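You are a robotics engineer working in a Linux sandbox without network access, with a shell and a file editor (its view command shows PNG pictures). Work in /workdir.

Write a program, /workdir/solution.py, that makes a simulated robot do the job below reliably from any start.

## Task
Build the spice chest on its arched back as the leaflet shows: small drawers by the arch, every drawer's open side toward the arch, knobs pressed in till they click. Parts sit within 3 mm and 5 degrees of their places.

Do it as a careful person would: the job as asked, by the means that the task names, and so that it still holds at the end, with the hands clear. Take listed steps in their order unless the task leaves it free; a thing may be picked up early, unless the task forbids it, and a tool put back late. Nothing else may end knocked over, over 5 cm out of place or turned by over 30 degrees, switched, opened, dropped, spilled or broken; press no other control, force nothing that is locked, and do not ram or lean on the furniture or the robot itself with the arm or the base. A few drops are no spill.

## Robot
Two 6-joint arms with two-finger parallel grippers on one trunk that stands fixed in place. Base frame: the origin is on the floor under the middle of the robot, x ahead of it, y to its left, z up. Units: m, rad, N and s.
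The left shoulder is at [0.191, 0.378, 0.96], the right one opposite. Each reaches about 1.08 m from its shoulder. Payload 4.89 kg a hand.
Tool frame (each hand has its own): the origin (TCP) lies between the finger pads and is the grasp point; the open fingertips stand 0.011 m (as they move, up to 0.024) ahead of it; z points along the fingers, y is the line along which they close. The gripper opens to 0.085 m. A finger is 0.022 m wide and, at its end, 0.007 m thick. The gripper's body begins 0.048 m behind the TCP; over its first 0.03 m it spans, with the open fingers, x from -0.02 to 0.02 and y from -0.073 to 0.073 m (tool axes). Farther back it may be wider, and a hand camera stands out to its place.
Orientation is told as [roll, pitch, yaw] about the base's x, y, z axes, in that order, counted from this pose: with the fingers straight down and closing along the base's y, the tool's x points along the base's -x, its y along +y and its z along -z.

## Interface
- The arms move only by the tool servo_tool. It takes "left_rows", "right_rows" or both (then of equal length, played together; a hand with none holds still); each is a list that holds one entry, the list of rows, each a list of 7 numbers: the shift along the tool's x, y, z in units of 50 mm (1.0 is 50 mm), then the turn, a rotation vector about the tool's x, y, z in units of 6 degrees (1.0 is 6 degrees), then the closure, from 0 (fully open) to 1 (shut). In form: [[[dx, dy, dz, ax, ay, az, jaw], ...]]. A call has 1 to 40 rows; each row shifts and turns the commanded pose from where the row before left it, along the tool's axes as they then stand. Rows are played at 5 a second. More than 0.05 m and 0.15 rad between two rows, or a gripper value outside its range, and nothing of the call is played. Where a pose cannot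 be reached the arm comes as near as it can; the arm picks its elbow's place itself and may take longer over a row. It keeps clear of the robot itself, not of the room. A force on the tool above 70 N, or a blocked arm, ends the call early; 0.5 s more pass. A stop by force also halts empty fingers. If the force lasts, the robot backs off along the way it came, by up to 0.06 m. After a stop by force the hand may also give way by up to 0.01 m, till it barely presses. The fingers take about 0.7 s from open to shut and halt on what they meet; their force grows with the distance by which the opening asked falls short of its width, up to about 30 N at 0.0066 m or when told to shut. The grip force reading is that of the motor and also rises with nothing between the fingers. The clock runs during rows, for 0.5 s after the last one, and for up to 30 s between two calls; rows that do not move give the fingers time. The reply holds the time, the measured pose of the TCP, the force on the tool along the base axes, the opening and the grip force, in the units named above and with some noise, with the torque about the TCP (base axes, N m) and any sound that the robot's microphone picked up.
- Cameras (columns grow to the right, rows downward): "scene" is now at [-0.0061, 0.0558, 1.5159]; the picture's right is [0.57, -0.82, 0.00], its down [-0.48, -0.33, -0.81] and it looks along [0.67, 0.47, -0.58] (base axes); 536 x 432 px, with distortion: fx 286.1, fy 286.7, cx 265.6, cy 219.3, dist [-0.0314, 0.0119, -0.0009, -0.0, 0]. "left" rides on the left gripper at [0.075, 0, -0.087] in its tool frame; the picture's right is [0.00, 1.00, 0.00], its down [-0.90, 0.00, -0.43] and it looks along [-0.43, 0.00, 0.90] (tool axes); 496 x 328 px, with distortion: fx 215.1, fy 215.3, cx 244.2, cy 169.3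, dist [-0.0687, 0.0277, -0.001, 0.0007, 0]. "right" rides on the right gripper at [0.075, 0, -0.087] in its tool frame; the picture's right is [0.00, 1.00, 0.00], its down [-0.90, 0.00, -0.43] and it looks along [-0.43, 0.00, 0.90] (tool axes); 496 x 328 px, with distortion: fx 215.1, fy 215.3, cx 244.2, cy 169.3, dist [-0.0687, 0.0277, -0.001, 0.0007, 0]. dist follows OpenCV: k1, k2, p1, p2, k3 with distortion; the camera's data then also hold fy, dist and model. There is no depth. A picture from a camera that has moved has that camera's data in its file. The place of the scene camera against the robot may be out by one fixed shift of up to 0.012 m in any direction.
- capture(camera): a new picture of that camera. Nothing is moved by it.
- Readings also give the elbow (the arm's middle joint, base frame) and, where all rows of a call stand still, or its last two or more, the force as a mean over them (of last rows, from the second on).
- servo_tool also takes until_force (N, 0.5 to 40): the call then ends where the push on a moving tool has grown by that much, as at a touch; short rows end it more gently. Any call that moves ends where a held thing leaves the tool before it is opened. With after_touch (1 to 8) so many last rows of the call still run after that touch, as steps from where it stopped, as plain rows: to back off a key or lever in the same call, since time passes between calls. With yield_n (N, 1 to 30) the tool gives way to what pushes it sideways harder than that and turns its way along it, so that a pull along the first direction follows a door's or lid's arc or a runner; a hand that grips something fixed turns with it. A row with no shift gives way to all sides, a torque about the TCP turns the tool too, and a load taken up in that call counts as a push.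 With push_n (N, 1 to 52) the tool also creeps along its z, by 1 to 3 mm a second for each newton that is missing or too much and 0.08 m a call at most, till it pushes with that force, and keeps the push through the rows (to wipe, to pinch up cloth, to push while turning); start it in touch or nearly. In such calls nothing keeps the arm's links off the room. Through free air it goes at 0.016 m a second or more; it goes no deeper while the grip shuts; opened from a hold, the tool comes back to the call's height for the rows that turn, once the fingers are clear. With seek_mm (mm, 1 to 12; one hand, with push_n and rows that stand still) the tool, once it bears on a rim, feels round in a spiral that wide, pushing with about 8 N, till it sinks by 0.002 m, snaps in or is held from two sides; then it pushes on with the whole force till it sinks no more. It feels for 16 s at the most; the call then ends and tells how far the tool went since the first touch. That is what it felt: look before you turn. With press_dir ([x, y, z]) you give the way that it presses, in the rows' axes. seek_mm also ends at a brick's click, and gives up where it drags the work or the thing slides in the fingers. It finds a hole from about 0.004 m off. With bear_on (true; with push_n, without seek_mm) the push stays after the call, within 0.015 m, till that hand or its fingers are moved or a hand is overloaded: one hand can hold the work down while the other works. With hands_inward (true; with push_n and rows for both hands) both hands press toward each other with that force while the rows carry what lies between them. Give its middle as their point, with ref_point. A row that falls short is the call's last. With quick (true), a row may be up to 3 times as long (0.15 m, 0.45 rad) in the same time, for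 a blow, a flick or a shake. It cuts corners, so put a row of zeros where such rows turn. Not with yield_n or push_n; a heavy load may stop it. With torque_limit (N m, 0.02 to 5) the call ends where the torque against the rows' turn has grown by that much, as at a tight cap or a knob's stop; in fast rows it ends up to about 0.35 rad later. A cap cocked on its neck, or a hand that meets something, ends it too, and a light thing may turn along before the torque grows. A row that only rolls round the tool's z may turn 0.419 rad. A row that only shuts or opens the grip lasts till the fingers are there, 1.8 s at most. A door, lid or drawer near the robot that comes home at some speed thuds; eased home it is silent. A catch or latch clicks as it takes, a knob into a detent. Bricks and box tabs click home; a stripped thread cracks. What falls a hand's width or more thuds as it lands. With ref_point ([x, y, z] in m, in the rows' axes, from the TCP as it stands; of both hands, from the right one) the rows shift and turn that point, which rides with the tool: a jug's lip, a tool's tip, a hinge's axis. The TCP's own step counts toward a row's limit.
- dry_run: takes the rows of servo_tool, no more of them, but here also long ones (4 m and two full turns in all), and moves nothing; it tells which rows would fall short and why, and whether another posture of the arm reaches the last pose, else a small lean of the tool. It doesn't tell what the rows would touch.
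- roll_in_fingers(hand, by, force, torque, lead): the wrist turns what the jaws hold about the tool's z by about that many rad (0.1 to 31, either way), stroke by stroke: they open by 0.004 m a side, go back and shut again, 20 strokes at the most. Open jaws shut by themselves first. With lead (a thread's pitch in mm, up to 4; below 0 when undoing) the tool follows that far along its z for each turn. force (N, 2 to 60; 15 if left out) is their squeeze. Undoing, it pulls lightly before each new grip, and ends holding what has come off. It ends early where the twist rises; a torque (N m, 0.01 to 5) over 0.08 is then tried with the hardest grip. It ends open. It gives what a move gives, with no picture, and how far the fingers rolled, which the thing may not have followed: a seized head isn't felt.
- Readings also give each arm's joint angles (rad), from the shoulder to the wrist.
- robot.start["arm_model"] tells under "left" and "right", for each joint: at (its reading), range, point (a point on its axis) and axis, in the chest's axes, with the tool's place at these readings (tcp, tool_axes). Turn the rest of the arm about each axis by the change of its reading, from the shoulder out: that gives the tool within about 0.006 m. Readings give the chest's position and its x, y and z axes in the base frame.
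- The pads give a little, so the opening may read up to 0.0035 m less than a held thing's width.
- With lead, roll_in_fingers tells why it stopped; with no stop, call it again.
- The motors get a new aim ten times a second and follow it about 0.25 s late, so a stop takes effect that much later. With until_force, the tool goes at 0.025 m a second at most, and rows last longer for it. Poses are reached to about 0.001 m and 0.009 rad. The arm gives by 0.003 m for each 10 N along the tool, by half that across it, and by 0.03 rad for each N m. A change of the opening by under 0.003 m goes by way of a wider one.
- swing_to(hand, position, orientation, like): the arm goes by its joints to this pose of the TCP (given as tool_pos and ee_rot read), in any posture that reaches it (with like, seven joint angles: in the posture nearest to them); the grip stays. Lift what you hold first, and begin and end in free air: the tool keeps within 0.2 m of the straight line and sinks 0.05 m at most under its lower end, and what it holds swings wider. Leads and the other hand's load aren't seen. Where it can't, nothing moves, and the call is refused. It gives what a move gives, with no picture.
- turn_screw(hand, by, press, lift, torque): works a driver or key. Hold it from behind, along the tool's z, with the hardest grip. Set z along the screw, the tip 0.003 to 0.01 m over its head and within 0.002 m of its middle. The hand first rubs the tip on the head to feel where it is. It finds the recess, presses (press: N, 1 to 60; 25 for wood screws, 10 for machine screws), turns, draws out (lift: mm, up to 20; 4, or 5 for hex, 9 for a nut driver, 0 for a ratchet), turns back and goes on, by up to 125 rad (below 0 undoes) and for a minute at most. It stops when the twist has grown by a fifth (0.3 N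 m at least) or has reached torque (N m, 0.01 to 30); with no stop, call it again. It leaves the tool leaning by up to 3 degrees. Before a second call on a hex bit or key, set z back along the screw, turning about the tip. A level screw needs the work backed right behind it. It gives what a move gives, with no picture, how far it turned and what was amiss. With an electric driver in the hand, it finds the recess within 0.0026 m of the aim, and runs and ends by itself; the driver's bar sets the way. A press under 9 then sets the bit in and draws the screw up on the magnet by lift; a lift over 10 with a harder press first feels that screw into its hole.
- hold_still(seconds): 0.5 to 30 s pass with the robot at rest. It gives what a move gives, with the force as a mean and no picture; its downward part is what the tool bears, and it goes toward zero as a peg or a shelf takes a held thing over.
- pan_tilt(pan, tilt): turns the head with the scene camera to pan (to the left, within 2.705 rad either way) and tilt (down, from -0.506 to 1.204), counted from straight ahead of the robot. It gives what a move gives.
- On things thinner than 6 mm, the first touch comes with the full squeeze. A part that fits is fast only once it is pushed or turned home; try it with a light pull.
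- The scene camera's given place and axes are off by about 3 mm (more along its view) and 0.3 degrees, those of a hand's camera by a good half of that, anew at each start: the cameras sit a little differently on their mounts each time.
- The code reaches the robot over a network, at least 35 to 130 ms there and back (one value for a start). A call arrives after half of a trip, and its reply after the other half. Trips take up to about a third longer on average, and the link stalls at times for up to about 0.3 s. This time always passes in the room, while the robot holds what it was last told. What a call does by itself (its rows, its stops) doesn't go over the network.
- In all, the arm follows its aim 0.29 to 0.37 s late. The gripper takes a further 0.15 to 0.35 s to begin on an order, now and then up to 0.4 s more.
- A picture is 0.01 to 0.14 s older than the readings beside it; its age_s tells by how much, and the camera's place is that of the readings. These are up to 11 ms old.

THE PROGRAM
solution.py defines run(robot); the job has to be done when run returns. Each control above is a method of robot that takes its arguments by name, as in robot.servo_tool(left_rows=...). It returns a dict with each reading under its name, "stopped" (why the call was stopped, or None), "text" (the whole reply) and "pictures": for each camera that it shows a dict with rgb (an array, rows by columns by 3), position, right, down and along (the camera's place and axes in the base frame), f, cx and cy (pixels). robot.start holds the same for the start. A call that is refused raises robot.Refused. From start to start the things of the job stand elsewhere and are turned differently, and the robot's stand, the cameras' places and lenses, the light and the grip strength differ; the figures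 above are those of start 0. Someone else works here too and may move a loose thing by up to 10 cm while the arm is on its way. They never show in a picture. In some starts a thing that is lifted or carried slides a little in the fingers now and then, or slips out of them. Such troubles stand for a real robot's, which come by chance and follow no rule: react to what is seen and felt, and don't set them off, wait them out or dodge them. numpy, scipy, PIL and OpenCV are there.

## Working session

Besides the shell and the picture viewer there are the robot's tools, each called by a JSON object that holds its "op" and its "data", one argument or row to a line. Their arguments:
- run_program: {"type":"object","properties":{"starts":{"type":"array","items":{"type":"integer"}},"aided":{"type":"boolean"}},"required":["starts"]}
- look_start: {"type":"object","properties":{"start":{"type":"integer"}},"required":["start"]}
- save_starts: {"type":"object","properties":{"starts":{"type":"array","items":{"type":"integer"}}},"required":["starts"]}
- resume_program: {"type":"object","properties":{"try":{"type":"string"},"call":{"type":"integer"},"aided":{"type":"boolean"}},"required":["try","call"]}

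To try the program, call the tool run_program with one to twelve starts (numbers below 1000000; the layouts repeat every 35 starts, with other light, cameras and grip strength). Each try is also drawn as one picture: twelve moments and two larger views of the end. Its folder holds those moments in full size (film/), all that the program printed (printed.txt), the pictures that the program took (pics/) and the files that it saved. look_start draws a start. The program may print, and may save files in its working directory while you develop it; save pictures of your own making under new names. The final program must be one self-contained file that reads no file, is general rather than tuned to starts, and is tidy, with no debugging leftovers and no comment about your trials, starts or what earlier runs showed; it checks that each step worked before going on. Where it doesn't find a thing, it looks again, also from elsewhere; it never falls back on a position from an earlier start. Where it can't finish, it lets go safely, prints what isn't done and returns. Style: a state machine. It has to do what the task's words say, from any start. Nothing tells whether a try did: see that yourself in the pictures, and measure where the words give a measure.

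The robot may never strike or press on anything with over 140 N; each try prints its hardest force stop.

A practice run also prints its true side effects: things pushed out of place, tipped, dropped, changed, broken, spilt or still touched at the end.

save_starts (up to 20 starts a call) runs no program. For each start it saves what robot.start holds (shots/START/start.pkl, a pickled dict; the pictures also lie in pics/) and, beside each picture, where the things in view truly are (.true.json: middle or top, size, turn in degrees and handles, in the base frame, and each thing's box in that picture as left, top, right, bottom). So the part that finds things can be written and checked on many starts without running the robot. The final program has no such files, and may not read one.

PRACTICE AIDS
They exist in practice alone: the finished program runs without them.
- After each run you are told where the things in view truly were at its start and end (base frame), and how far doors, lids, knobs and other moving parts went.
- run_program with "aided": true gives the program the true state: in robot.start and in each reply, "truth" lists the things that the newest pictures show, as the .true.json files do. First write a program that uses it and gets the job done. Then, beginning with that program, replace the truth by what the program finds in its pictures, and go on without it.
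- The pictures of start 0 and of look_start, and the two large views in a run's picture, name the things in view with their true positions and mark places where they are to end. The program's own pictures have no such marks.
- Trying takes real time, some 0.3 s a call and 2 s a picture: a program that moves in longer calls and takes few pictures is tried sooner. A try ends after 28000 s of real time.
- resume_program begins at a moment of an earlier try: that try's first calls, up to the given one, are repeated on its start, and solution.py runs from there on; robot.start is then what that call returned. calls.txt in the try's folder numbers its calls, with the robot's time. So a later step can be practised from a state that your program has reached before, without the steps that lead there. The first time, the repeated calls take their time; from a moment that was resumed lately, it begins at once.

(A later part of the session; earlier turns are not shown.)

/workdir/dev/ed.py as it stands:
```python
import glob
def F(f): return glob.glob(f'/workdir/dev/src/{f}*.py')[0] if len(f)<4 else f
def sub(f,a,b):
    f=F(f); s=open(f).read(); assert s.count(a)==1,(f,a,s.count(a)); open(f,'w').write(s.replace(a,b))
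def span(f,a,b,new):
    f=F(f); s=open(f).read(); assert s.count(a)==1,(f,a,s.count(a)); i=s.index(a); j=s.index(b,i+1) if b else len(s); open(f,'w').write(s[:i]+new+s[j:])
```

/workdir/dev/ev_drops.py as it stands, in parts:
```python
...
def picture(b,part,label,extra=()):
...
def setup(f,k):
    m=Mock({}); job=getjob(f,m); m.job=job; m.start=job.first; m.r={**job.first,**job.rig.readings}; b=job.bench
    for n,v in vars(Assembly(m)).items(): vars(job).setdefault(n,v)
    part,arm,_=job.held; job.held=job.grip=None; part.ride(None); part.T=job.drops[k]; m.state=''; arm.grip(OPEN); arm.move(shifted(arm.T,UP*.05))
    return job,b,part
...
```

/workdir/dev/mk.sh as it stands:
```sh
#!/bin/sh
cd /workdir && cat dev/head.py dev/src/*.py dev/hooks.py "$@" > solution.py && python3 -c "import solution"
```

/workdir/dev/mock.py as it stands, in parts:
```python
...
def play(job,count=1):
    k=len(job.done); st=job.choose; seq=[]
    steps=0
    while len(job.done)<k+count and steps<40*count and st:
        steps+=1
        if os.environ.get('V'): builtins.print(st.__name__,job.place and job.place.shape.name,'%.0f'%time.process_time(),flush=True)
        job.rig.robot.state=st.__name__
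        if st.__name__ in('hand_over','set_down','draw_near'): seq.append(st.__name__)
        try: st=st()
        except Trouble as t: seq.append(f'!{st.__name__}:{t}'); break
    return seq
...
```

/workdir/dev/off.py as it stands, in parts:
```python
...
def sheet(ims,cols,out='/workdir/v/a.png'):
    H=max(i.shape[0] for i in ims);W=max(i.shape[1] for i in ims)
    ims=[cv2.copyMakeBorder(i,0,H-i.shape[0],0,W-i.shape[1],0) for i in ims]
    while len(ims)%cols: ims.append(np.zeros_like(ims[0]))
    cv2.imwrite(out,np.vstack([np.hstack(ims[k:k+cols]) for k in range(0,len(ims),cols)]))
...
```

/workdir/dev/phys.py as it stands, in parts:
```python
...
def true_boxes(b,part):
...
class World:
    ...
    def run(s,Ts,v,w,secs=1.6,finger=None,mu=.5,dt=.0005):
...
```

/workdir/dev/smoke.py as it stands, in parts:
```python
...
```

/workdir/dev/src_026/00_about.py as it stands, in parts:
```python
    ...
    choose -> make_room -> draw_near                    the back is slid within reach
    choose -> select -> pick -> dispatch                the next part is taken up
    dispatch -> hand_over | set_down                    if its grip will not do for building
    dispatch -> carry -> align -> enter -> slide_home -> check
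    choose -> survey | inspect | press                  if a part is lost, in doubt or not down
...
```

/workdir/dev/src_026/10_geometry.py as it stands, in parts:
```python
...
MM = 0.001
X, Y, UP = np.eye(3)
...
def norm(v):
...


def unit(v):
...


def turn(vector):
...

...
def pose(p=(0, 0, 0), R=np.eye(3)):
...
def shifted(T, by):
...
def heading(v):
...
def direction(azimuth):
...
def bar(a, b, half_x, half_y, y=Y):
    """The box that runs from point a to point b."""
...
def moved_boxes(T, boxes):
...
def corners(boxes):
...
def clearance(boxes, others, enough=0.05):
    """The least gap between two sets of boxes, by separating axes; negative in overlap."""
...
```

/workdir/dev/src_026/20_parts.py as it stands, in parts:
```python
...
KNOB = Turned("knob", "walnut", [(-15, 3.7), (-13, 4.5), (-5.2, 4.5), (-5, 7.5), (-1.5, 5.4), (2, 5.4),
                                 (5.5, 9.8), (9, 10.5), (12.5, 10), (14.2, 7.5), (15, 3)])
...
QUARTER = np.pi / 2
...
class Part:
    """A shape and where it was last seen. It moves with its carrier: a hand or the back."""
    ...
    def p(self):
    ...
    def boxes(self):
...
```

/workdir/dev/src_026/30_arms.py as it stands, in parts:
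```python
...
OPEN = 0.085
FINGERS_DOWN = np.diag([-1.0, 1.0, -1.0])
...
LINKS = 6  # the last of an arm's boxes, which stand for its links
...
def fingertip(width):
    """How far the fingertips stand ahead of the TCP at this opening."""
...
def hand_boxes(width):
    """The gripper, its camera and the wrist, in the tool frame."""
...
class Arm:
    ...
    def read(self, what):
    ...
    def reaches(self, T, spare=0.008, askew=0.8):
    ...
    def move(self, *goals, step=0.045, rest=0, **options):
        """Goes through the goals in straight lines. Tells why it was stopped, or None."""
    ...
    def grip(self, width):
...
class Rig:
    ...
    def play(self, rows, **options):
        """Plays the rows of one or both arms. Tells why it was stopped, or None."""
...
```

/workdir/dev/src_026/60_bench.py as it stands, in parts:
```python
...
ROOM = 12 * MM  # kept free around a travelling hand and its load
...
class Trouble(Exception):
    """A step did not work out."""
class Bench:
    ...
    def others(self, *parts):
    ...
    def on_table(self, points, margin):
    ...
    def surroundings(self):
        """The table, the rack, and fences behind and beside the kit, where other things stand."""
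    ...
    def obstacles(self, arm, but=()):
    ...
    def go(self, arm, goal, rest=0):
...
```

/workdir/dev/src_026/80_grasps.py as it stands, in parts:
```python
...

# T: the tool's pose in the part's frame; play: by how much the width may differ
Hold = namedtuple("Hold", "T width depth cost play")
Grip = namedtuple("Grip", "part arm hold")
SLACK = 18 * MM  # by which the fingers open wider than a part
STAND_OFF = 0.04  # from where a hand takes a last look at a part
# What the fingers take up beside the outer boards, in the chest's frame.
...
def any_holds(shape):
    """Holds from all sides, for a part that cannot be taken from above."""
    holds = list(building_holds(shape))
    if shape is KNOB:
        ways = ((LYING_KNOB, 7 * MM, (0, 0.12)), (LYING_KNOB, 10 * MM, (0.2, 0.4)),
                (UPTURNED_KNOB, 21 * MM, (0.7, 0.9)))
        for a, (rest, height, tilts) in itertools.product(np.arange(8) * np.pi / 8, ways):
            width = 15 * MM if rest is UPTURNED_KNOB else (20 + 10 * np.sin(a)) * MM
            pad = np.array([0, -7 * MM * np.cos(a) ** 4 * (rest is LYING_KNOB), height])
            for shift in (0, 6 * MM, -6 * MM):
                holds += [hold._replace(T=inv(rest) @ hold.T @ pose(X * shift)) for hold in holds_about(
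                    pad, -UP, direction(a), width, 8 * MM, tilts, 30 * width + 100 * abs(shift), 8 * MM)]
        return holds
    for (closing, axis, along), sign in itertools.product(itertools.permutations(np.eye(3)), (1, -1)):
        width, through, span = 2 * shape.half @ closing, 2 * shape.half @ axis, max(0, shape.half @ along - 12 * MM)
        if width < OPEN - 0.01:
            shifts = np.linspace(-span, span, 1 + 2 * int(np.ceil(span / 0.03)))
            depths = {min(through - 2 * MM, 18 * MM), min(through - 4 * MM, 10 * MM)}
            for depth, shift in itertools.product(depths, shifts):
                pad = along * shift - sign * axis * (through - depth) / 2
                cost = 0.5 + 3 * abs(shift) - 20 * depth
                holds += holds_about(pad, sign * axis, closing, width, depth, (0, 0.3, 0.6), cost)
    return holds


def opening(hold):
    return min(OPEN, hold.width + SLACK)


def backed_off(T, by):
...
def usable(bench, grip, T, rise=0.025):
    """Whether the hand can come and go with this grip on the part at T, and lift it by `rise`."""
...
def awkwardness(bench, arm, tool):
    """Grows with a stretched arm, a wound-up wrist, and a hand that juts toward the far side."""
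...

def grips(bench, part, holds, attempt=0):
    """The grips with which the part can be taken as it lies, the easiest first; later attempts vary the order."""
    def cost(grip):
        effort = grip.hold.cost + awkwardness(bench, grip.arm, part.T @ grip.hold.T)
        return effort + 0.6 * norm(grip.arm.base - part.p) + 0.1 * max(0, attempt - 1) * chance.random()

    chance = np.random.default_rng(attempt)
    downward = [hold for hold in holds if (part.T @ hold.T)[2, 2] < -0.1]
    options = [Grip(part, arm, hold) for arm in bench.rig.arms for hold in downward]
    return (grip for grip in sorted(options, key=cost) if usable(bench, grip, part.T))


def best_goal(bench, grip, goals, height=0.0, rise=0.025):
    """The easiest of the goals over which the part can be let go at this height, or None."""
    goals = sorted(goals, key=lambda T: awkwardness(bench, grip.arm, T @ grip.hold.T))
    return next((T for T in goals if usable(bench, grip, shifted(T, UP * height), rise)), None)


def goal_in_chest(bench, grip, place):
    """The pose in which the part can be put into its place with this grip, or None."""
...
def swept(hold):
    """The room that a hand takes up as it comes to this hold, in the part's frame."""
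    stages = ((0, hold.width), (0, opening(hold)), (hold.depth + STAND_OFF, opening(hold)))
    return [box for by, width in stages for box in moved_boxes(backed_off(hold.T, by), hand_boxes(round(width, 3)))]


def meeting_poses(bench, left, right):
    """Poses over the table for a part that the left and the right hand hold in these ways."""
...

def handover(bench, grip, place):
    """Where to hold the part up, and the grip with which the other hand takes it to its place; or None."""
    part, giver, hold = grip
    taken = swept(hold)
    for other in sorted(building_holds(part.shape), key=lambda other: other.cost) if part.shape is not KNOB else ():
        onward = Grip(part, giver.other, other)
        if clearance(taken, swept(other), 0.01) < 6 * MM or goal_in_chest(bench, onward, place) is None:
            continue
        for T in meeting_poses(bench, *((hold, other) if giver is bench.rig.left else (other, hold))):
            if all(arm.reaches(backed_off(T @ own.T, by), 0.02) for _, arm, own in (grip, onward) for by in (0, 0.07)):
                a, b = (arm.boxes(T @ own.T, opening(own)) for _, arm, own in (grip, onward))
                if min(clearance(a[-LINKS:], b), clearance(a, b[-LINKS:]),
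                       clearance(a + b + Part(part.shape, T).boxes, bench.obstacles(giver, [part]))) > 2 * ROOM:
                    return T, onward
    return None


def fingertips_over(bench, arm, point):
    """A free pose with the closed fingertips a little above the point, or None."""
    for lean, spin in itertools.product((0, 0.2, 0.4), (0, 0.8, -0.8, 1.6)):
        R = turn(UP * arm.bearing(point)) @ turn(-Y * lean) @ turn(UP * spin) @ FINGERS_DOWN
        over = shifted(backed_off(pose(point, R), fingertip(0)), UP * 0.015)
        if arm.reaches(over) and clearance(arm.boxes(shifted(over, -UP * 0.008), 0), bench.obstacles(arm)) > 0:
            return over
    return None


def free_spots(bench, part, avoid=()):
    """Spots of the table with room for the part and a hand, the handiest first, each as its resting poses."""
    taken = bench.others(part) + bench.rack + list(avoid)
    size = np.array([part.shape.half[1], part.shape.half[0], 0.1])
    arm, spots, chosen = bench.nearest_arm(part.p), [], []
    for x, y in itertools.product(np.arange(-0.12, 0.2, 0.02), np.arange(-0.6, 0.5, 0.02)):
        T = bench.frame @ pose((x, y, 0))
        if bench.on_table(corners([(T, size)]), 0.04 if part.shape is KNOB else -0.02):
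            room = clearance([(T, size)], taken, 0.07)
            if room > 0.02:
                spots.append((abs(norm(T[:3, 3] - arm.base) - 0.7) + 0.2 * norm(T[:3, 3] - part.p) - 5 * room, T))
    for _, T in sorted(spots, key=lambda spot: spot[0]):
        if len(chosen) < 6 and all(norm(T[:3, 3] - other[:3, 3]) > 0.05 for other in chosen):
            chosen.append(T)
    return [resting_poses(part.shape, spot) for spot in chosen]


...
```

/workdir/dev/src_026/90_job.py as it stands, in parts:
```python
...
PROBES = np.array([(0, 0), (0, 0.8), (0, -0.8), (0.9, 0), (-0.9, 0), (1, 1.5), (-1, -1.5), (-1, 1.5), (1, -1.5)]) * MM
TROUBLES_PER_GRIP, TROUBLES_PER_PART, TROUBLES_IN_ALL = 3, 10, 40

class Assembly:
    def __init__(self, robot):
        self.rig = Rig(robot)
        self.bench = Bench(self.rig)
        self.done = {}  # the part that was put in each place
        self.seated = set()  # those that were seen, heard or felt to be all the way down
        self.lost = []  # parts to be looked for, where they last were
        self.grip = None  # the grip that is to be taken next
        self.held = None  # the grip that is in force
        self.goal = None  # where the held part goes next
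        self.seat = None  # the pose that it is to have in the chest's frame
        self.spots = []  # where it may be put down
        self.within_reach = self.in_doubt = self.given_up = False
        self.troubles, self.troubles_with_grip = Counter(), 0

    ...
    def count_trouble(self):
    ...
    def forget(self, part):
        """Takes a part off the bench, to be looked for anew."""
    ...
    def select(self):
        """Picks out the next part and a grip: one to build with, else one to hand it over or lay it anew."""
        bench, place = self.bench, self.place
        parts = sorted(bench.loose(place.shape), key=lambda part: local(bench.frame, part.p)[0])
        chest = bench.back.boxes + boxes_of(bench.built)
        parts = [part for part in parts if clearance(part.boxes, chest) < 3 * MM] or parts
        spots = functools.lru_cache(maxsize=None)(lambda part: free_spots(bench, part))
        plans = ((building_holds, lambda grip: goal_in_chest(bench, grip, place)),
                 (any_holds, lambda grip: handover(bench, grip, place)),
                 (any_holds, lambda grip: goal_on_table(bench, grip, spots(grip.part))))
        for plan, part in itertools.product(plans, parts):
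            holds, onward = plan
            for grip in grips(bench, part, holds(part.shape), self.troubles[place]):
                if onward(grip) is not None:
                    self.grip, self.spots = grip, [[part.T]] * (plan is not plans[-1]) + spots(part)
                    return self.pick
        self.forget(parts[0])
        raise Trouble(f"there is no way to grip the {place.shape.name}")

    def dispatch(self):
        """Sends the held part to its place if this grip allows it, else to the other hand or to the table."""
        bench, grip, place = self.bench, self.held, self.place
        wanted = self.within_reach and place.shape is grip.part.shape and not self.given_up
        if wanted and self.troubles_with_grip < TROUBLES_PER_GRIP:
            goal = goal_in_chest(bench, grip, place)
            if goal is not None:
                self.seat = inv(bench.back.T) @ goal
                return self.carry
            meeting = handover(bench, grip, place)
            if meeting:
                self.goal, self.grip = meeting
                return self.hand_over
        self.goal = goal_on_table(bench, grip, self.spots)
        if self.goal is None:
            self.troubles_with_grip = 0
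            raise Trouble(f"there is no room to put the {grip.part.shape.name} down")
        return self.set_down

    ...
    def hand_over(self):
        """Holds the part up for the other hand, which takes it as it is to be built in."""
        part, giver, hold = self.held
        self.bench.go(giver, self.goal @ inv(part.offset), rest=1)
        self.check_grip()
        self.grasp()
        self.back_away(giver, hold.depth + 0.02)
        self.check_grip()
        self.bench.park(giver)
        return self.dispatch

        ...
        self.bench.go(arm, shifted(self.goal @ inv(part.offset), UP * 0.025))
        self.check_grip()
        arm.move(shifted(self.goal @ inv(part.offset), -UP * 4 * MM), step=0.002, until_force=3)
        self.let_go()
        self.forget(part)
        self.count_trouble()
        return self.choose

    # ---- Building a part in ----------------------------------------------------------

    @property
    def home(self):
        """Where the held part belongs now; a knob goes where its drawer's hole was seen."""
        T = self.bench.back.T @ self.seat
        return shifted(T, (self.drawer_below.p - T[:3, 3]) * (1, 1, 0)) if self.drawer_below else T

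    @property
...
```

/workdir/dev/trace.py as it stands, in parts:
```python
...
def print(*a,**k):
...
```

View /workdir/v/c.png

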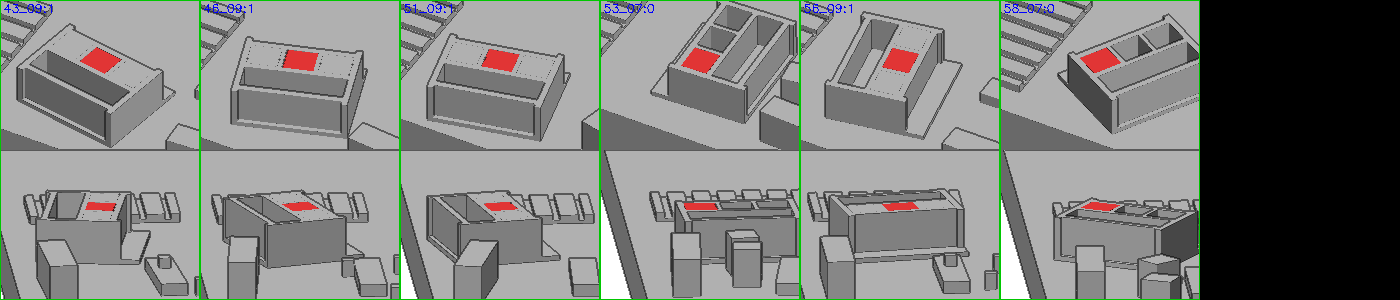

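```bash
cd /workdir && grep -c ">> hand_over" runs/*/log.txt | grep -v ":0"; grep -h -E "^!!.*(left the tool|slipped)" -B60 runs/02[1-5]*/log.txt | grep -E "^(>> (carry|pick|set_down|enter|align|slide|hand)|!!.*(left the tool|slipped))" | grep -B1 '^!!' | grep '^>>' | cut -d' ' -f2,3 | sort | uniq -c
```

```text
runs/021_start8/log.txt:2
runs/022_start22/log.txt:1
runs/022_start24/log.txt:1
runs/023_start33/log.txt:1
runs/023_start47/log.txt:1
      2 carry knob
      1 carry side
      2 carry small
      2 pick small
```

```bash
cd /workdir && grep -h -B12 ">> set_down" runs/02[1-5]*/log.txt | grep grasped | cut -d' ' -f5 | sort | uniq -c; cat > /tmp/e.py <<'EOF'
exec(open('dev/ed.py').read())
span('80','def handover(bench','def fingertips_over','''def meeting(bench, grip, onward):
    """A pose in which the part can pass from the one grip to the other, or None."""
    part, giver, hold = grip
    if clearance(swept(hold), swept(onward.hold), 0.01) < 6 * MM:
        return None
    for T in meeting_poses(bench, *((hold, onward.hold) if giver is bench.rig.left else (onward.hold, hold))):
        if all(arm.reaches(backed_off(T @ own.T, by), 0.02) for _, arm, own in (grip, onward) for by in (0, 0.07)):
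            a, b = (arm.boxes(T @ own.T, opening(own)) for _, arm, own in (grip, onward))
            if min(clearance(a[-LINKS:], b), clearance(a, b[-LINKS:]),
                   clearance(a + b + Part(part.shape, T).boxes, bench.obstacles(giver, [part]))) > 2 * ROOM:
                return T
    return None


def handover(bench, grip, place, and_back=False):
    """Where to hold the part up and the other hand's grip on it, or None.

    That hand can take the part to its place, or else give it back in a grip that allows this.
    """
    part, giver, _ = grip
    if part.shape is KNOB:
        return None

    def choices(arm, holds):
        return [Grip(part, arm, hold) for hold in sorted(holds(part.shape), key=lambda hold: hold.cost)[:200]]

    finals = [final for final in choices(giver if and_back else giver.other, building_holds)
              if goal_in_chest(bench, final, place) is not None]
    for onward in choices(giver.other, any_holds) if finals and and_back else finals:
        T = meeting(bench, grip, onward)
        if T is not None and (not and_back or any(meeting(bench, onward, final) is not None for final in finals)):
            return T, onward
    return None


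''')
sub('80','''def free_spots(bench''','''def slides_freely(bench, part, shift):
    """Whether the part stays on the table and runs into nothing as it is shifted."""
    stages = [Part(part.shape, shifted(part.T, shift * t)).boxes[0] for t in (1, 0.75, 0.5, 0.25)]
    return bench.on_table([part.p + shift], 0.015) and all(
        clearance(stages, [box]) > min(0, clearance(part.boxes, [box])) - 3 * MM
        for box in bench.surroundings() + bench.others(part))


def pushers(bench, part, point, shift):
    """The arms and tool poses from which closed fingertips can push the part at this point."""
    way = unit(shift)
    leans = [np.zeros(3)] + [lean * direction(heading(way) + k * QUARTER) for lean in (0.3, 0.6) for k in range(4)]
    for lean, spin, arm in itertools.product(leans, np.arange(4) * QUARTER, bench.rig.arms):
        R = turn(lean) @ turn(UP * (heading(way) + spin)) @ FINGERS_DOWN
        T = backed_off(pose(point, R), fingertip(0) - 2 * MM)
        while clearance(arm.boxes(T, 0), part.boxes) < 3 * MM:
            T = shifted(T, -2 * MM * way)
        stages = [shifted(T, shift * t + UP * lift) for t, lift in ((0, 0), (1, 0), (0.5, 0), (0, 0.03), (1, 0.03))]
        if all(arm.reaches(at) and clearance(arm.boxes(at, 0), bench.obstacles(arm, [part])) > MM for at in stages):
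            yield arm, T


def pushes(bench, part):
    """Ways to slide a part along one of its edges to where it can be gripped, the shortest first."""
    for length, axis, sign in itertools.product((0.03, 0.05, 0.075, 0.1, 0.13), (X, UP), (1, -1)):
        way = part.T[:3, :3] @ axis * sign
        shift = length * direction(heading(way))
        ends = [Part(part.shape, shifted(part.T, shift - short * unit(shift))) for short in (15 * MM, 0)]
        if abs(way[2]) < 0.5 and slides_freely(bench, part, shift):
            for arm, T in itertools.islice(pushers(bench, part, part.p - way * (axis @ part.shape.half), shift), 1):
                if all(any(grips(bench, part, any_holds(part.shape), T=end.T)) for end in ends):
                    yield Push(part, arm, T, shift)


def free_spots(bench''')
sub('80','''Grip = namedtuple("Grip", "part arm hold")
''','''Grip = namedtuple("Grip", "part arm hold")
Push = namedtuple("Push", "part arm start shift")
''')
span('80','def grips(bench','def best_goal','''def grips(bench, part, holds, attempt=0, shift=0):
    """The grips with which the part can be taken as it lies, the easiest first; later attempts vary the order."""
    def cost(grip):
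        effort = grip.hold.cost + awkwardness(bench, grip.arm, T @ grip.hold.T)
        return effort + 0.6 * norm(grip.arm.base - part.p) + 0.1 * max(0, attempt - 1) * chance.random()

    T, chance = shifted(part.T, shift), np.random.default_rng(attempt)
    downward = [hold for hold in holds if (T @ hold.T)[2, 2] < -0.1]
    options = [Grip(part, arm, hold) for arm in bench.rig.arms for hold in downward]
    return (grip for grip in sorted(options, key=cost) if usable(bench, grip, T))


''')
sub('80','''        ends = [Part(part.shape, shifted(part.T, shift - short * unit(shift))) for short in (15 * MM, 0)]
''','')
sub('80','''if all(any(grips(bench, part, any_holds(part.shape), T=end.T)) for end in ends):''','''if all(any(grips(bench, part, any_holds(part.shape), shift=shift - short * unit(shift)))
                       for short in (12 * MM, 3 * MM)):''')
sub('90','''                 (any_holds, lambda grip: handover(bench, grip, place)),
''','''                 (any_holds, lambda grip: handover(bench, grip, place)),
                 (any_holds, lambda grip: handover(bench, grip, place, and_back=True)),
''')
sub('90','''        self.forget(parts[0])
        raise Trouble(f"there is no way''','''        for part in sorted(parts, key=lambda part: abs(part.T[2, 2])):
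            for self.push in pushes(bench, part):
                return self.nudge
        self.forget(parts[0])
        raise Trouble(f"there is no way''')
sub('90','''            meeting = handover(bench, grip, place)
            if meeting:
                self.goal, self.grip = meeting
''','''            passing = handover(bench, grip, place) or handover(bench, grip, place, and_back=True)
            if passing:
                self.goal, self.grip = passing
''')
sub('90','''        self.held = None  # the grip that is in force
''','''        self.held = None  # the grip that is in force
        self.push = None  # the push that is to free a part
''')
sub('90','''        """Holds the part up for the other hand, which takes it as it is to be built in."""
        part, giver, hold = self.held
''','''        """Holds the part up for the other hand, which takes it in a better grip."""
        part, giver, hold = self.held
        self.count_trouble()
''')
sub('90','''    # ---- Building a part in''','''    def nudge(self):
        """Slides a part that leaves the fingers no room to where it does, and looks how it came to lie."""
        part, arm, start, shift = self.push
        arm.grip(0)
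        self.bench.go(arm, shifted(start, UP * 0.03))
        self.forget(part)
        if arm.move(start, step=0.004, until_force=4) and arm.T[2, 3] > start[2, 3] + 3 * MM:
            raise Trouble(f"the fingers met something beside the {part.shape.name}")
        arm.move(shifted(start, shift), step=0.004, until_force=8)
        arm.move(shifted(arm.T, -3 * MM * unit(shift)), shifted(arm.T, UP * 0.03 - 3 * MM * unit(shift)), step=0.01)
        self.count_trouble()
        return self.choose

    # ---- Building a part in''')
sub('90','TROUBLES_IN_ALL = 3, 10, 40','TROUBLES_IN_ALL = 3, 14, 50')
EOF
python3 /tmp/e.py
cat > dev/mock_nudge.py <<'EOF'
_nudge=Assembly.nudge
def nudge(s):
    part,arm,T,shift=s.push; W=World(true_boxes(s.bench,part),part.shape,part.p); r=_nudge(s); d=norm(shift)/.06
    B,h=bar((0,0,fingertip(0)),(0,0,-.02),.011,.0076)
    s.goal=W.run([part.T],np.zeros((1,3)),np.zeros((1,3)),d,lambda t:(shifted(T,shift*t/d)@B,h,shift/d))[0]
    s.goal=W.run([s.goal],np.zeros((1,3)),np.zeros((1,3)))[0]
    s.bench.outline=np.vstack([s.bench.outline,corners(Part(part.shape,s.goal).boxes)])
    return r
Assembly.nudge=nudge
EOF
sed -i "s/in('hand_over','set_down','draw_near')/in('hand_over','set_down','draw_near','nudge')/" dev/mock.py
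python3 - <<'EOF'
s=open('/workdir/dev/bad.txt').read().split()[:-6]; open('/workdir/dev/bad.txt','w').write(' '.join(s))
EOF
timeout 570 python3 dev/ev_drops.py $(cat dev/bad.txt)
```

```text
     14 knob
     11 side
      7 small
      3 wide
26 hand_over hand_over
12 nudge hand_over
6 !select:there is no way to grip the side
5 !select:there is no way to grip the grooved dovetailed board
4 !select:there is no way to grip the divider
2 nudge nudge nudge nudge !loop
1 hand_over hand_over hand_over hand_over
1 !pick:there is no free way for the left arm
1 nudge nudge !select:there is no way to grip the plain dovetailed board
1 nudge !select:there is no way to grip the shelf
1 nudge nudge !select:there is no way to grip the side
1 nudge !select:there is no way to grip the grooved dovetailed board
1 hand_over !select:there is no way to grip the side
!select:there is no way to g => 35_01:0 41_03:0 43_02:3 43_03:0 43_04:0 44_03:0 46_00:0 49_01:4 49_03:0 49_06:4 51_01:0 51_01:4 53_00:0 53_03:0 56_05:5 57_00:1 57_05:2 57_05:5 58_00:0 59_03:0
!pick:there is no free way f => 35_03:4
!loop => 44_00:0 53_01:0
secs [ 2.68  3.97 27.71]
```

View /workdir/v/a.png

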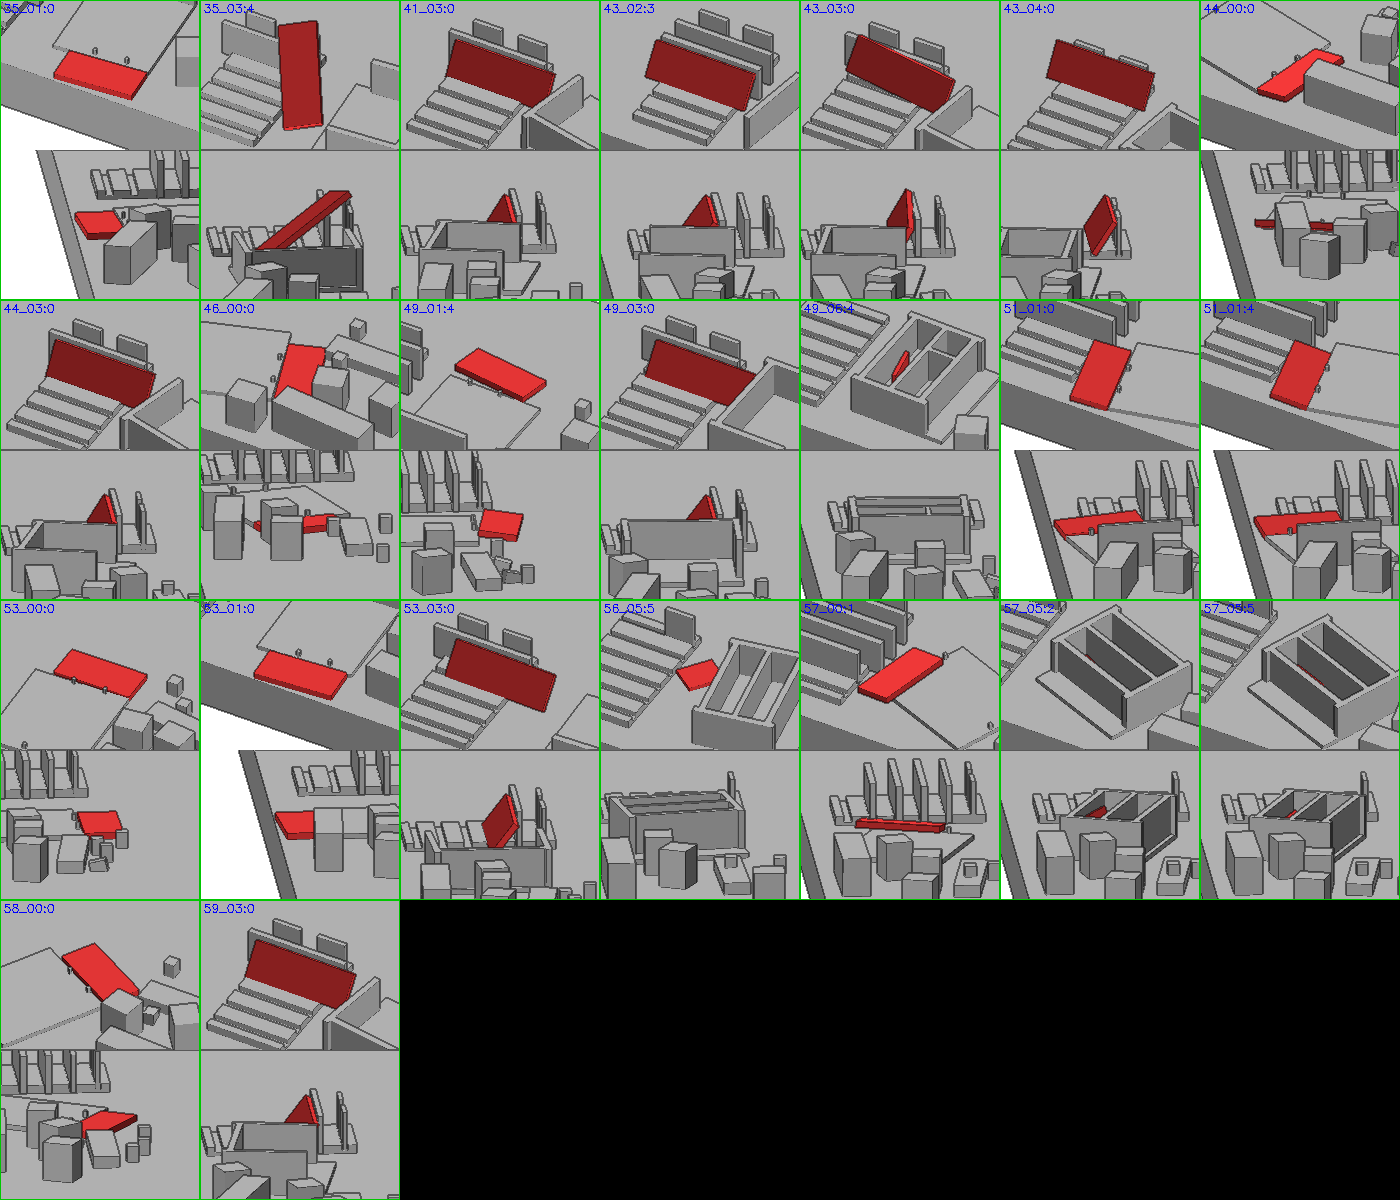

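```bash
cd /workdir && cat > /tmp/q.py <<'EOF'
import sys
__name__='x'
exec(open('/workdir/dev/ev_drops.py').read())
ims=[]
_n=Assembly.nudge
def nudge(s):
    part,arm,T,shift=s.push; ims.append(picture(s.bench,part,a+' %.0f'%(norm(shift)*1e3),arm.boxes(T,0)[3:-LINKS])); p=part.p.copy(); r=_n(s); print(a,(shift*1e3).round(),((s.goal[:3,3]-p)*1e3).round()); return r
Assembly.nudge=nudge
for a in sys.argv[1:]:
    job,b,part=setup(glob.glob(f"dev/drops/*start{a.split(':')[0]}.job")[0],int(a.split(':')[1])); b.outline=np.vstack([b.outline,corners(part.boxes)])
    n=len(ims); keep=b.loose; b.loose=lambda *s:[p for p in keep(*s) if p.shape is not part.shape or p is part]
    TROUBLES_PER_PART=1
    print(play(job)); ims.append(picture(b,part,'end'))
sheet(ims,7)
EOF
python3 /tmp/q.py 44_00:0 53_01:0 43_02:3 43_04:0 49_01:4 51_01:0 53_00:0 43_03:0 57_00:1
```

```text
44_00:0 [-48.  13.   0.] [-3.  0. -2.]
['nudge']
53_01:0 [-5. 75.  0.] [ 1.  4. -0.]
53_01:0 [  4. -50.   0.] [ 1. -3.  0.]
['nudge', 'nudge']
43_02:3 [-0. 50.  0.] [-0. 42. -0.]
43_02:3 [-0. 50.  0.] [-0. 23. -1.]
['nudge', 'nudge']
43_04:0 [-0. 30.  0.] [-0.  2. -4.]
['nudge', '!select:there is no way to grip the shelf']
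['!select:there is no way to grip the side']
['!select:there is no way to grip the side']
53_00:0 [-1. 75.  0.] [1. 7. 0.]
53_00:0 [-2. 75.  0.] [ 1.  7. -0.]
['nudge', 'nudge']
['!select:there is no way to grip the grooved dovetailed board']
['!select:there is no way to grip the side']
```

View /workdir/v/a.png

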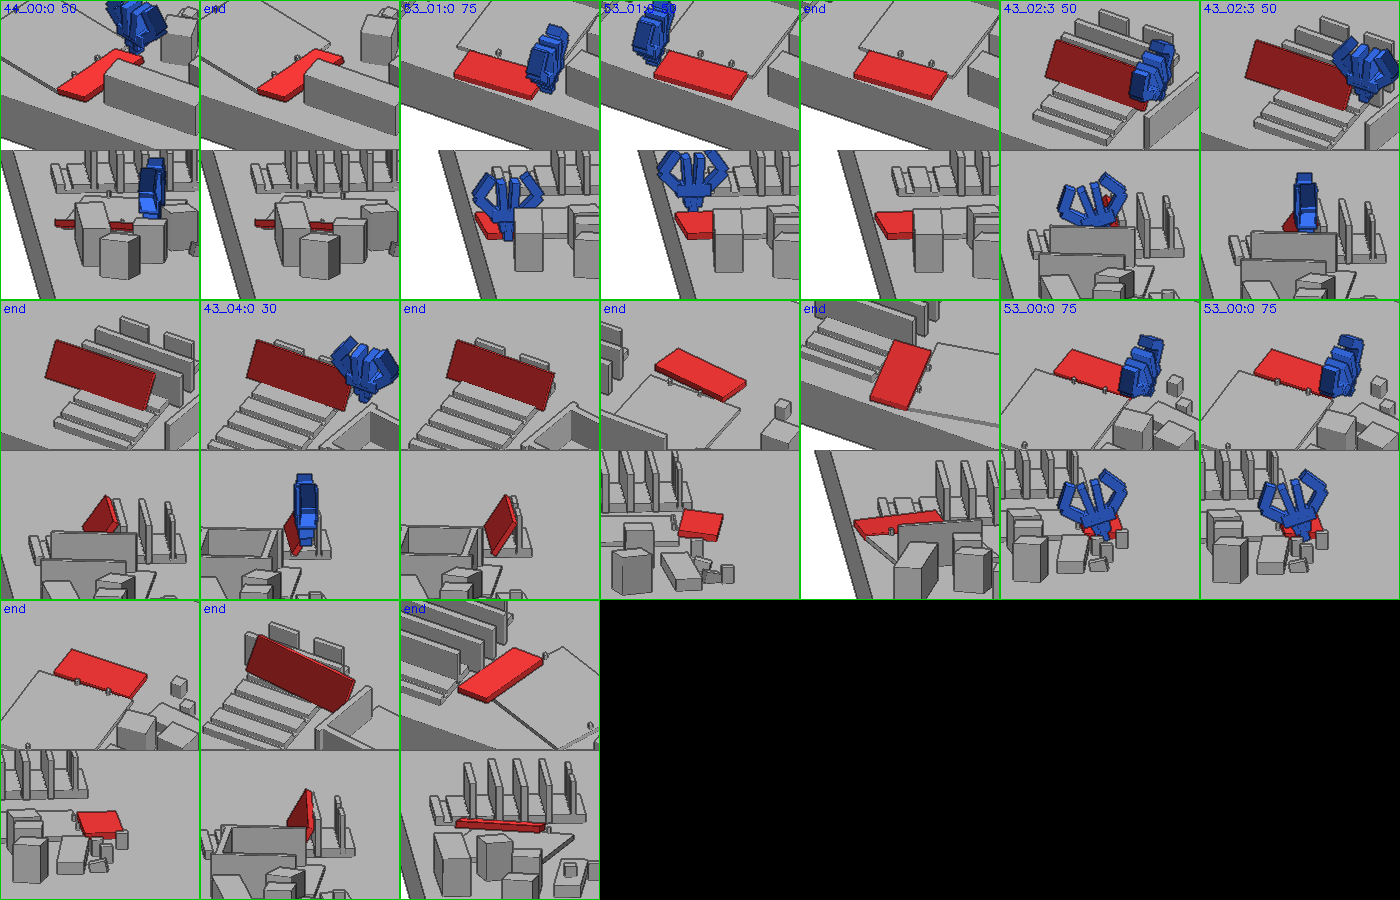

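```bash
cd /workdir && cat > /tmp/e.py <<'EOF'
exec(open('dev/ed.py').read())
sub('80','''# T: the tool's pose in the part's frame; play: by how much the width may differ
Hold = namedtuple("Hold", "T width depth cost play")
''','''SLACK = 18 * MM  # by which the fingers open wider than a part, where there is room
# T: the tool's pose in the part's frame; play: by how much the width may differ
Hold = namedtuple("Hold", "T width depth cost play slack", defaults=[SLACK])
''')
sub('80','''SLACK = 18 * MM  # by which the fingers open wider than a part
''','')
sub('80','min(through - 4 * MM, 10 * MM)}','min(through - 4 * MM, 10 * MM), min(through / 2, 10 * MM)}')
sub('80','''(0, 0.3, 0.6), cost)
    return holds
''','''(0, 0.3, 0.6), cost)
    return holds + [hold._replace(slack=7 * MM, cost=hold.cost + 0.7) for hold in holds]
''')
sub('80','return min(OPEN, hold.width + SLACK)','return min(OPEN, hold.width + hold.slack)')
sub('80','''    stages = ((0, hold.width), (0, opening(hold)), (hold.depth + STAND_OFF, opening(hold)))
''','''    wide = opening(hold._replace(slack=SLACK))
    stages = ((0, hold.width), (0, wide), (hold.depth + STAND_OFF, wide))
''')
span('80','def pushers(','def free_spots','''def pushers(bench, part, points, shift):
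    """The arms and tool poses from which closed fingertips can push the part at one of these points."""
    way = unit(shift)
    leans = [np.zeros(3)] + [lean * direction(heading(way) + k * QUARTER) for lean in (0.3, 0.6) for k in range(4)]
    for point, lean, spin, arm in itertools.product(points, leans, np.arange(4) * QUARTER, bench.rig.arms):
        R = turn(lean) @ turn(UP * (heading(way) + spin)) @ FINGERS_DOWN
        T = backed_off(pose(point, R), fingertip(0) - 2 * MM)
        while clearance(moved_boxes(T, hand_boxes(0)), part.boxes) < 2 * MM:
            T = shifted(T, -1.5 * MM * way)
        stages = [shifted(T, shift * t + UP * lift) for t, lift in ((0, 0), (1, 0), (0.5, 0), (0, 0.03), (1, 0.03))]
        if all(arm.reaches(at) and clearance(arm.boxes(at, 0), bench.obstacles(arm, [part])) > MM for at in stages):
            yield arm, T


def pushes(bench, part):
    """Ways to slide a part along one of its edges to where it can be gripped, the shortest first."""
    R, half = part.T[:3, :3], part.shape.half
    for length, axis, sign in itertools.product((0.03, 0.05, 0.075, 0.1, 0.13), (0, 2), (1, -1)):
        way, across = sign * R[:, axis], R[:, 2 - axis] * np.sign(R[2, 2 - axis])
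        level = direction(heading(way))
        if abs(way[2]) > 0.5 or not slides_freely(bench, part, length * level):
            continue
        points = [part.p - way * half[axis] + across * aside for aside in (0, 0.013, 0.024)]
        for arm, T in itertools.islice(pushers(bench, part, points, length * level), 1):
            if all(any(grips(bench, part, any_holds(part.shape), shift=(length - short) * level))
                   for short in (12 * MM, 3 * MM)):
                yield Push(part, arm, T, length * level)


''')
EOF
python3 /tmp/e.py
cat > dev/mock_nudge.py <<'EOF'
_nudge=Assembly.nudge
def nudge(s):
    part,arm,T,shift=s.push; W=World(true_boxes(s.bench,part),part.shape,part.p); r=_nudge(s)
    s.goal=W.run([shifted(part.T,shift-.004*unit(shift)+UP*.0005)],np.zeros((1,3)),np.zeros((1,3))+.2)[0]
    s.bench.outline=np.vstack([s.bench.outline,corners(Part(part.shape,s.goal).boxes)])
    return r
Assembly.nudge=nudge
EOF
timeout 570 python3 dev/ev_drops.py $(cat dev/bad.txt)
```

```text
25 hand_over hand_over
13 nudge hand_over
10 hand_over
4 !select:there is no way to grip the divider
3 !select:there is no way to grip the grooved dovetailed board
2 !select:there is no way to grip the side
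1 hand_over hand_over hand_over hand_over
1 nudge !select:there is no way to grip the shelf
1 nudge nudge hand_over
1 hand_over !select:there is no way to grip the side
1 nudge hand_over hand_over
!select:there is no way to g => 41_03:0 43_03:0 43_04:0 44_03:0 49_06:4 51_01:4 56_05:5 57_00:1 57_05:2 57_05:5 58_00:0
secs [ 3.45  5.86 12.4 ]
```

View /workdir/v/a.png

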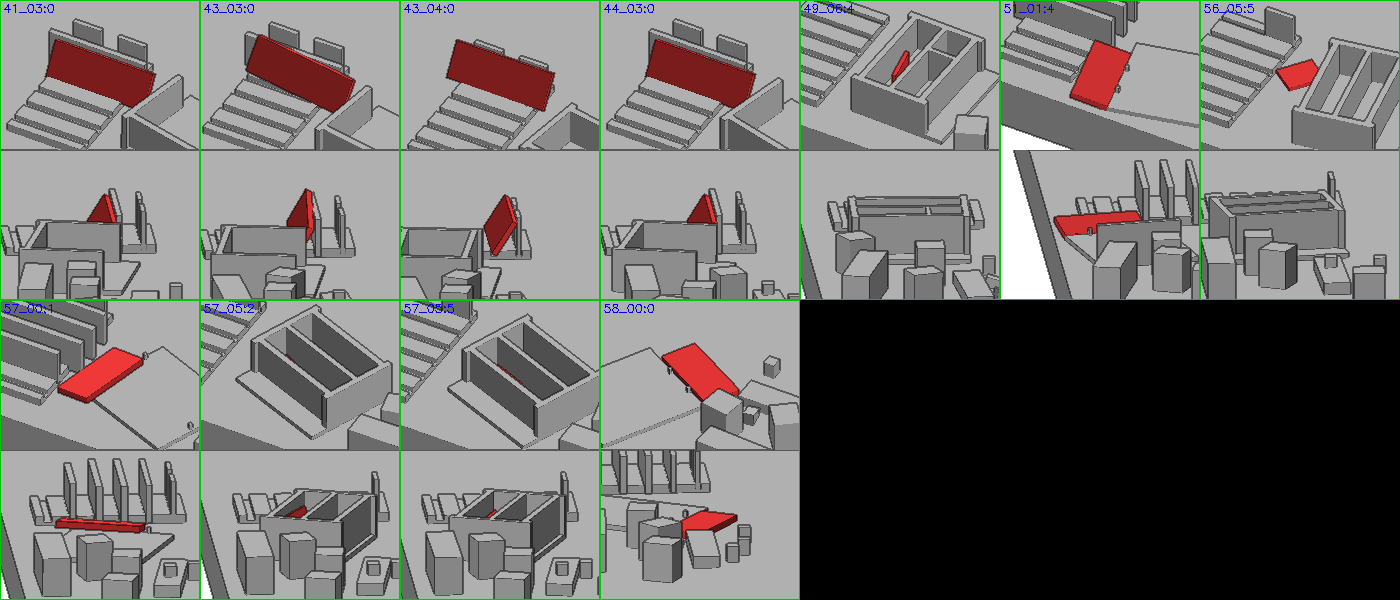

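```bash
cd /workdir && cat > /tmp/e.py <<'EOF'
exec(open('dev/ed.py').read())
span('80','def pushers(','def free_spots','''def pushes_at(bench, part, points, outward, shift):
    """Pushes with the closed fingertips at one of these points, on the side of the part that faces outward."""
    leans = [np.zeros(3)] + [lean * direction(heading(shift) + k * QUARTER) for lean in (0.3, 0.6) for k in range(4)]
    for point, lean, spin, arm in itertools.product(points, leans, np.arange(4) * QUARTER, bench.rig.arms):
        R = turn(lean) @ turn(UP * (heading(shift) + spin)) @ FINGERS_DOWN
        T = backed_off(pose(point, R), fingertip(0) - 2 * MM)
        while clearance(moved_boxes(T, hand_boxes(0)), part.boxes) < 2 * MM:
            T = shifted(T, 1.5 * MM * outward)
        stages = [shifted(T, shift * t + UP * lift) for t, lift in ((0, 0), (1, 0), (0.5, 0), (0, 0.03), (1, 0.03))]
        if all(arm.reaches(at) and clearance(arm.boxes(at, 0), bench.obstacles(arm, [part])) > MM for at in stages):
            yield Push(part, arm, shifted(T, -UP * 7 * MM * outward[2]), shift)


def pushes(bench, part, from_above):
    """Ways to slide a part along one of its edges to where it can be gripped, the shortest first."""
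    R, half = part.T[:3, :3], part.shape.half
    for length, axis, sign in itertools.product((0.03, 0.05, 0.075, 0.1, 0.13), (0, 2), (1, -1)):
        way, across = sign * R[:, axis], R[:, 2 - axis] * np.sign(R[2, 2 - axis])
        level = direction(heading(way))
        if abs(way[2]) > 0.5 or not slides_freely(bench, part, length * level):
            continue
        middle, outward = (part.p, UP) if from_above else (part.p - way * half[axis], -level)
        asides = [half[2 - axis] * (across[2] > 0.5)] if from_above else (0, 0.013, 0.024)
        push = next(pushes_at(bench, part, [middle + across * by for by in asides], outward, length * level), None)
        if push and all(any(grips(bench, part, any_holds(part.shape), shift=(length - short) * level))
                        for short in (12 * MM, 3 * MM)):
            yield push


''')
sub('90','''        for part in sorted(parts, key=lambda part: abs(part.T[2, 2])):
            for self.push in pushes(bench, part):
''','''        for from_above, part in itertools.product((False, True), sorted(parts, key=lambda part: abs(part.T[2, 2]))):
            for self.push in pushes(bench, part, from_above):
''')
span('90','        if arm.move(start, step=0.004','        self.count_trouble()\n        return self.choose\n\n    # ---- Building','''        if arm.move(start, step=MM, until_force=3) and arm.T[2, 3] > start[2, 3] + 8 * MM:
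            raise Trouble(f"the fingers met something on their way to the {part.shape.name}")
        arm.move(shifted(arm.T, shift), step=0.004, until_force=10)
        free = shifted(arm.T, 3 * MM * (UP - unit(shift)))
        arm.move(free, shifted(free, UP * 0.03), step=0.01)
''')
sub('00','''    choose -> select -> pick -> dispatch                the next part is taken up
''','''    choose -> select -> pick -> dispatch                the next part is taken up
    select -> nudge                                     if it lies where the fingers have no room
''')
EOF
python3 /tmp/e.py
timeout 570 python3 dev/ev_drops.py $(cat dev/bad.txt); python3 dev/unused.py;  sh dev/mk.sh dev/trace.py && python3 dev/smoke.py runs/018_start1 2>&1 | tail -3
```

```text
25 hand_over hand_over
14 nudge hand_over
10 hand_over
4 !select:there is no way to grip the divider
3 !select:there is no way to grip the grooved dovetailed board
1 hand_over hand_over hand_over hand_over
1 nudge !select:there is no way to grip the shelf
1 nudge nudge hand_over
1 !select:there is no way to grip the side
1 hand_over nudge hand_over hand_over
1 nudge hand_over hand_over
!select:there is no way to g => 41_03:0 43_03:0 43_04:0 44_03:0 49_06:4 56_05:5 57_00:1 57_05:2 57_05:5
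secs [ 4.12  8.48 14.5 ]
never loaded: ['_']
match_silhouette unused locals {'score'}
edges_from unused locals {'eye'}
consider unused locals {'best', 'seen'}
long lines []
lines 2320
018_start1 side90[86 14 72] side90[91 12 79] plai90 groo90[60  0 60] shel-90[24  0 24] divi90 divi89 smal-70[137 128   1] wide-98[308 302   0] smal85[124 124   0] smal-81[120  73  21] knob88
```

```bash
cd /workdir && cat > /tmp/e.py <<'EOF'
exec(open('dev/ed.py').read())
sub('80','''        asides = [half[2 - axis] * (across[2] > 0.5)] if from_above else (0, 0.013, 0.024)
''','''        asides = (0.03, 0.02) if from_above and across[2] > 0.5 else (0, 0.013, 0.024)
''')
EOF
python3 /tmp/e.py
timeout 570 python3 dev/ev_drops.py 41_03:0 43_03:0 43_04:0 44_03:0 56_05:5 57_00:1;  sh dev/mk.sh dev/trace.py
```

```text
3 !select:there is no way to grip the grooved dovetailed board
1 nudge !select:there is no way to grip the shelf
1 !select:there is no way to grip the divider
1 !select:there is no way to grip the side
!select:there is no way to g => 41_03:0 43_03:0 43_04:0 44_03:0 56_05:5 57_00:1
secs [ 6.94 11.46 12.21]
```

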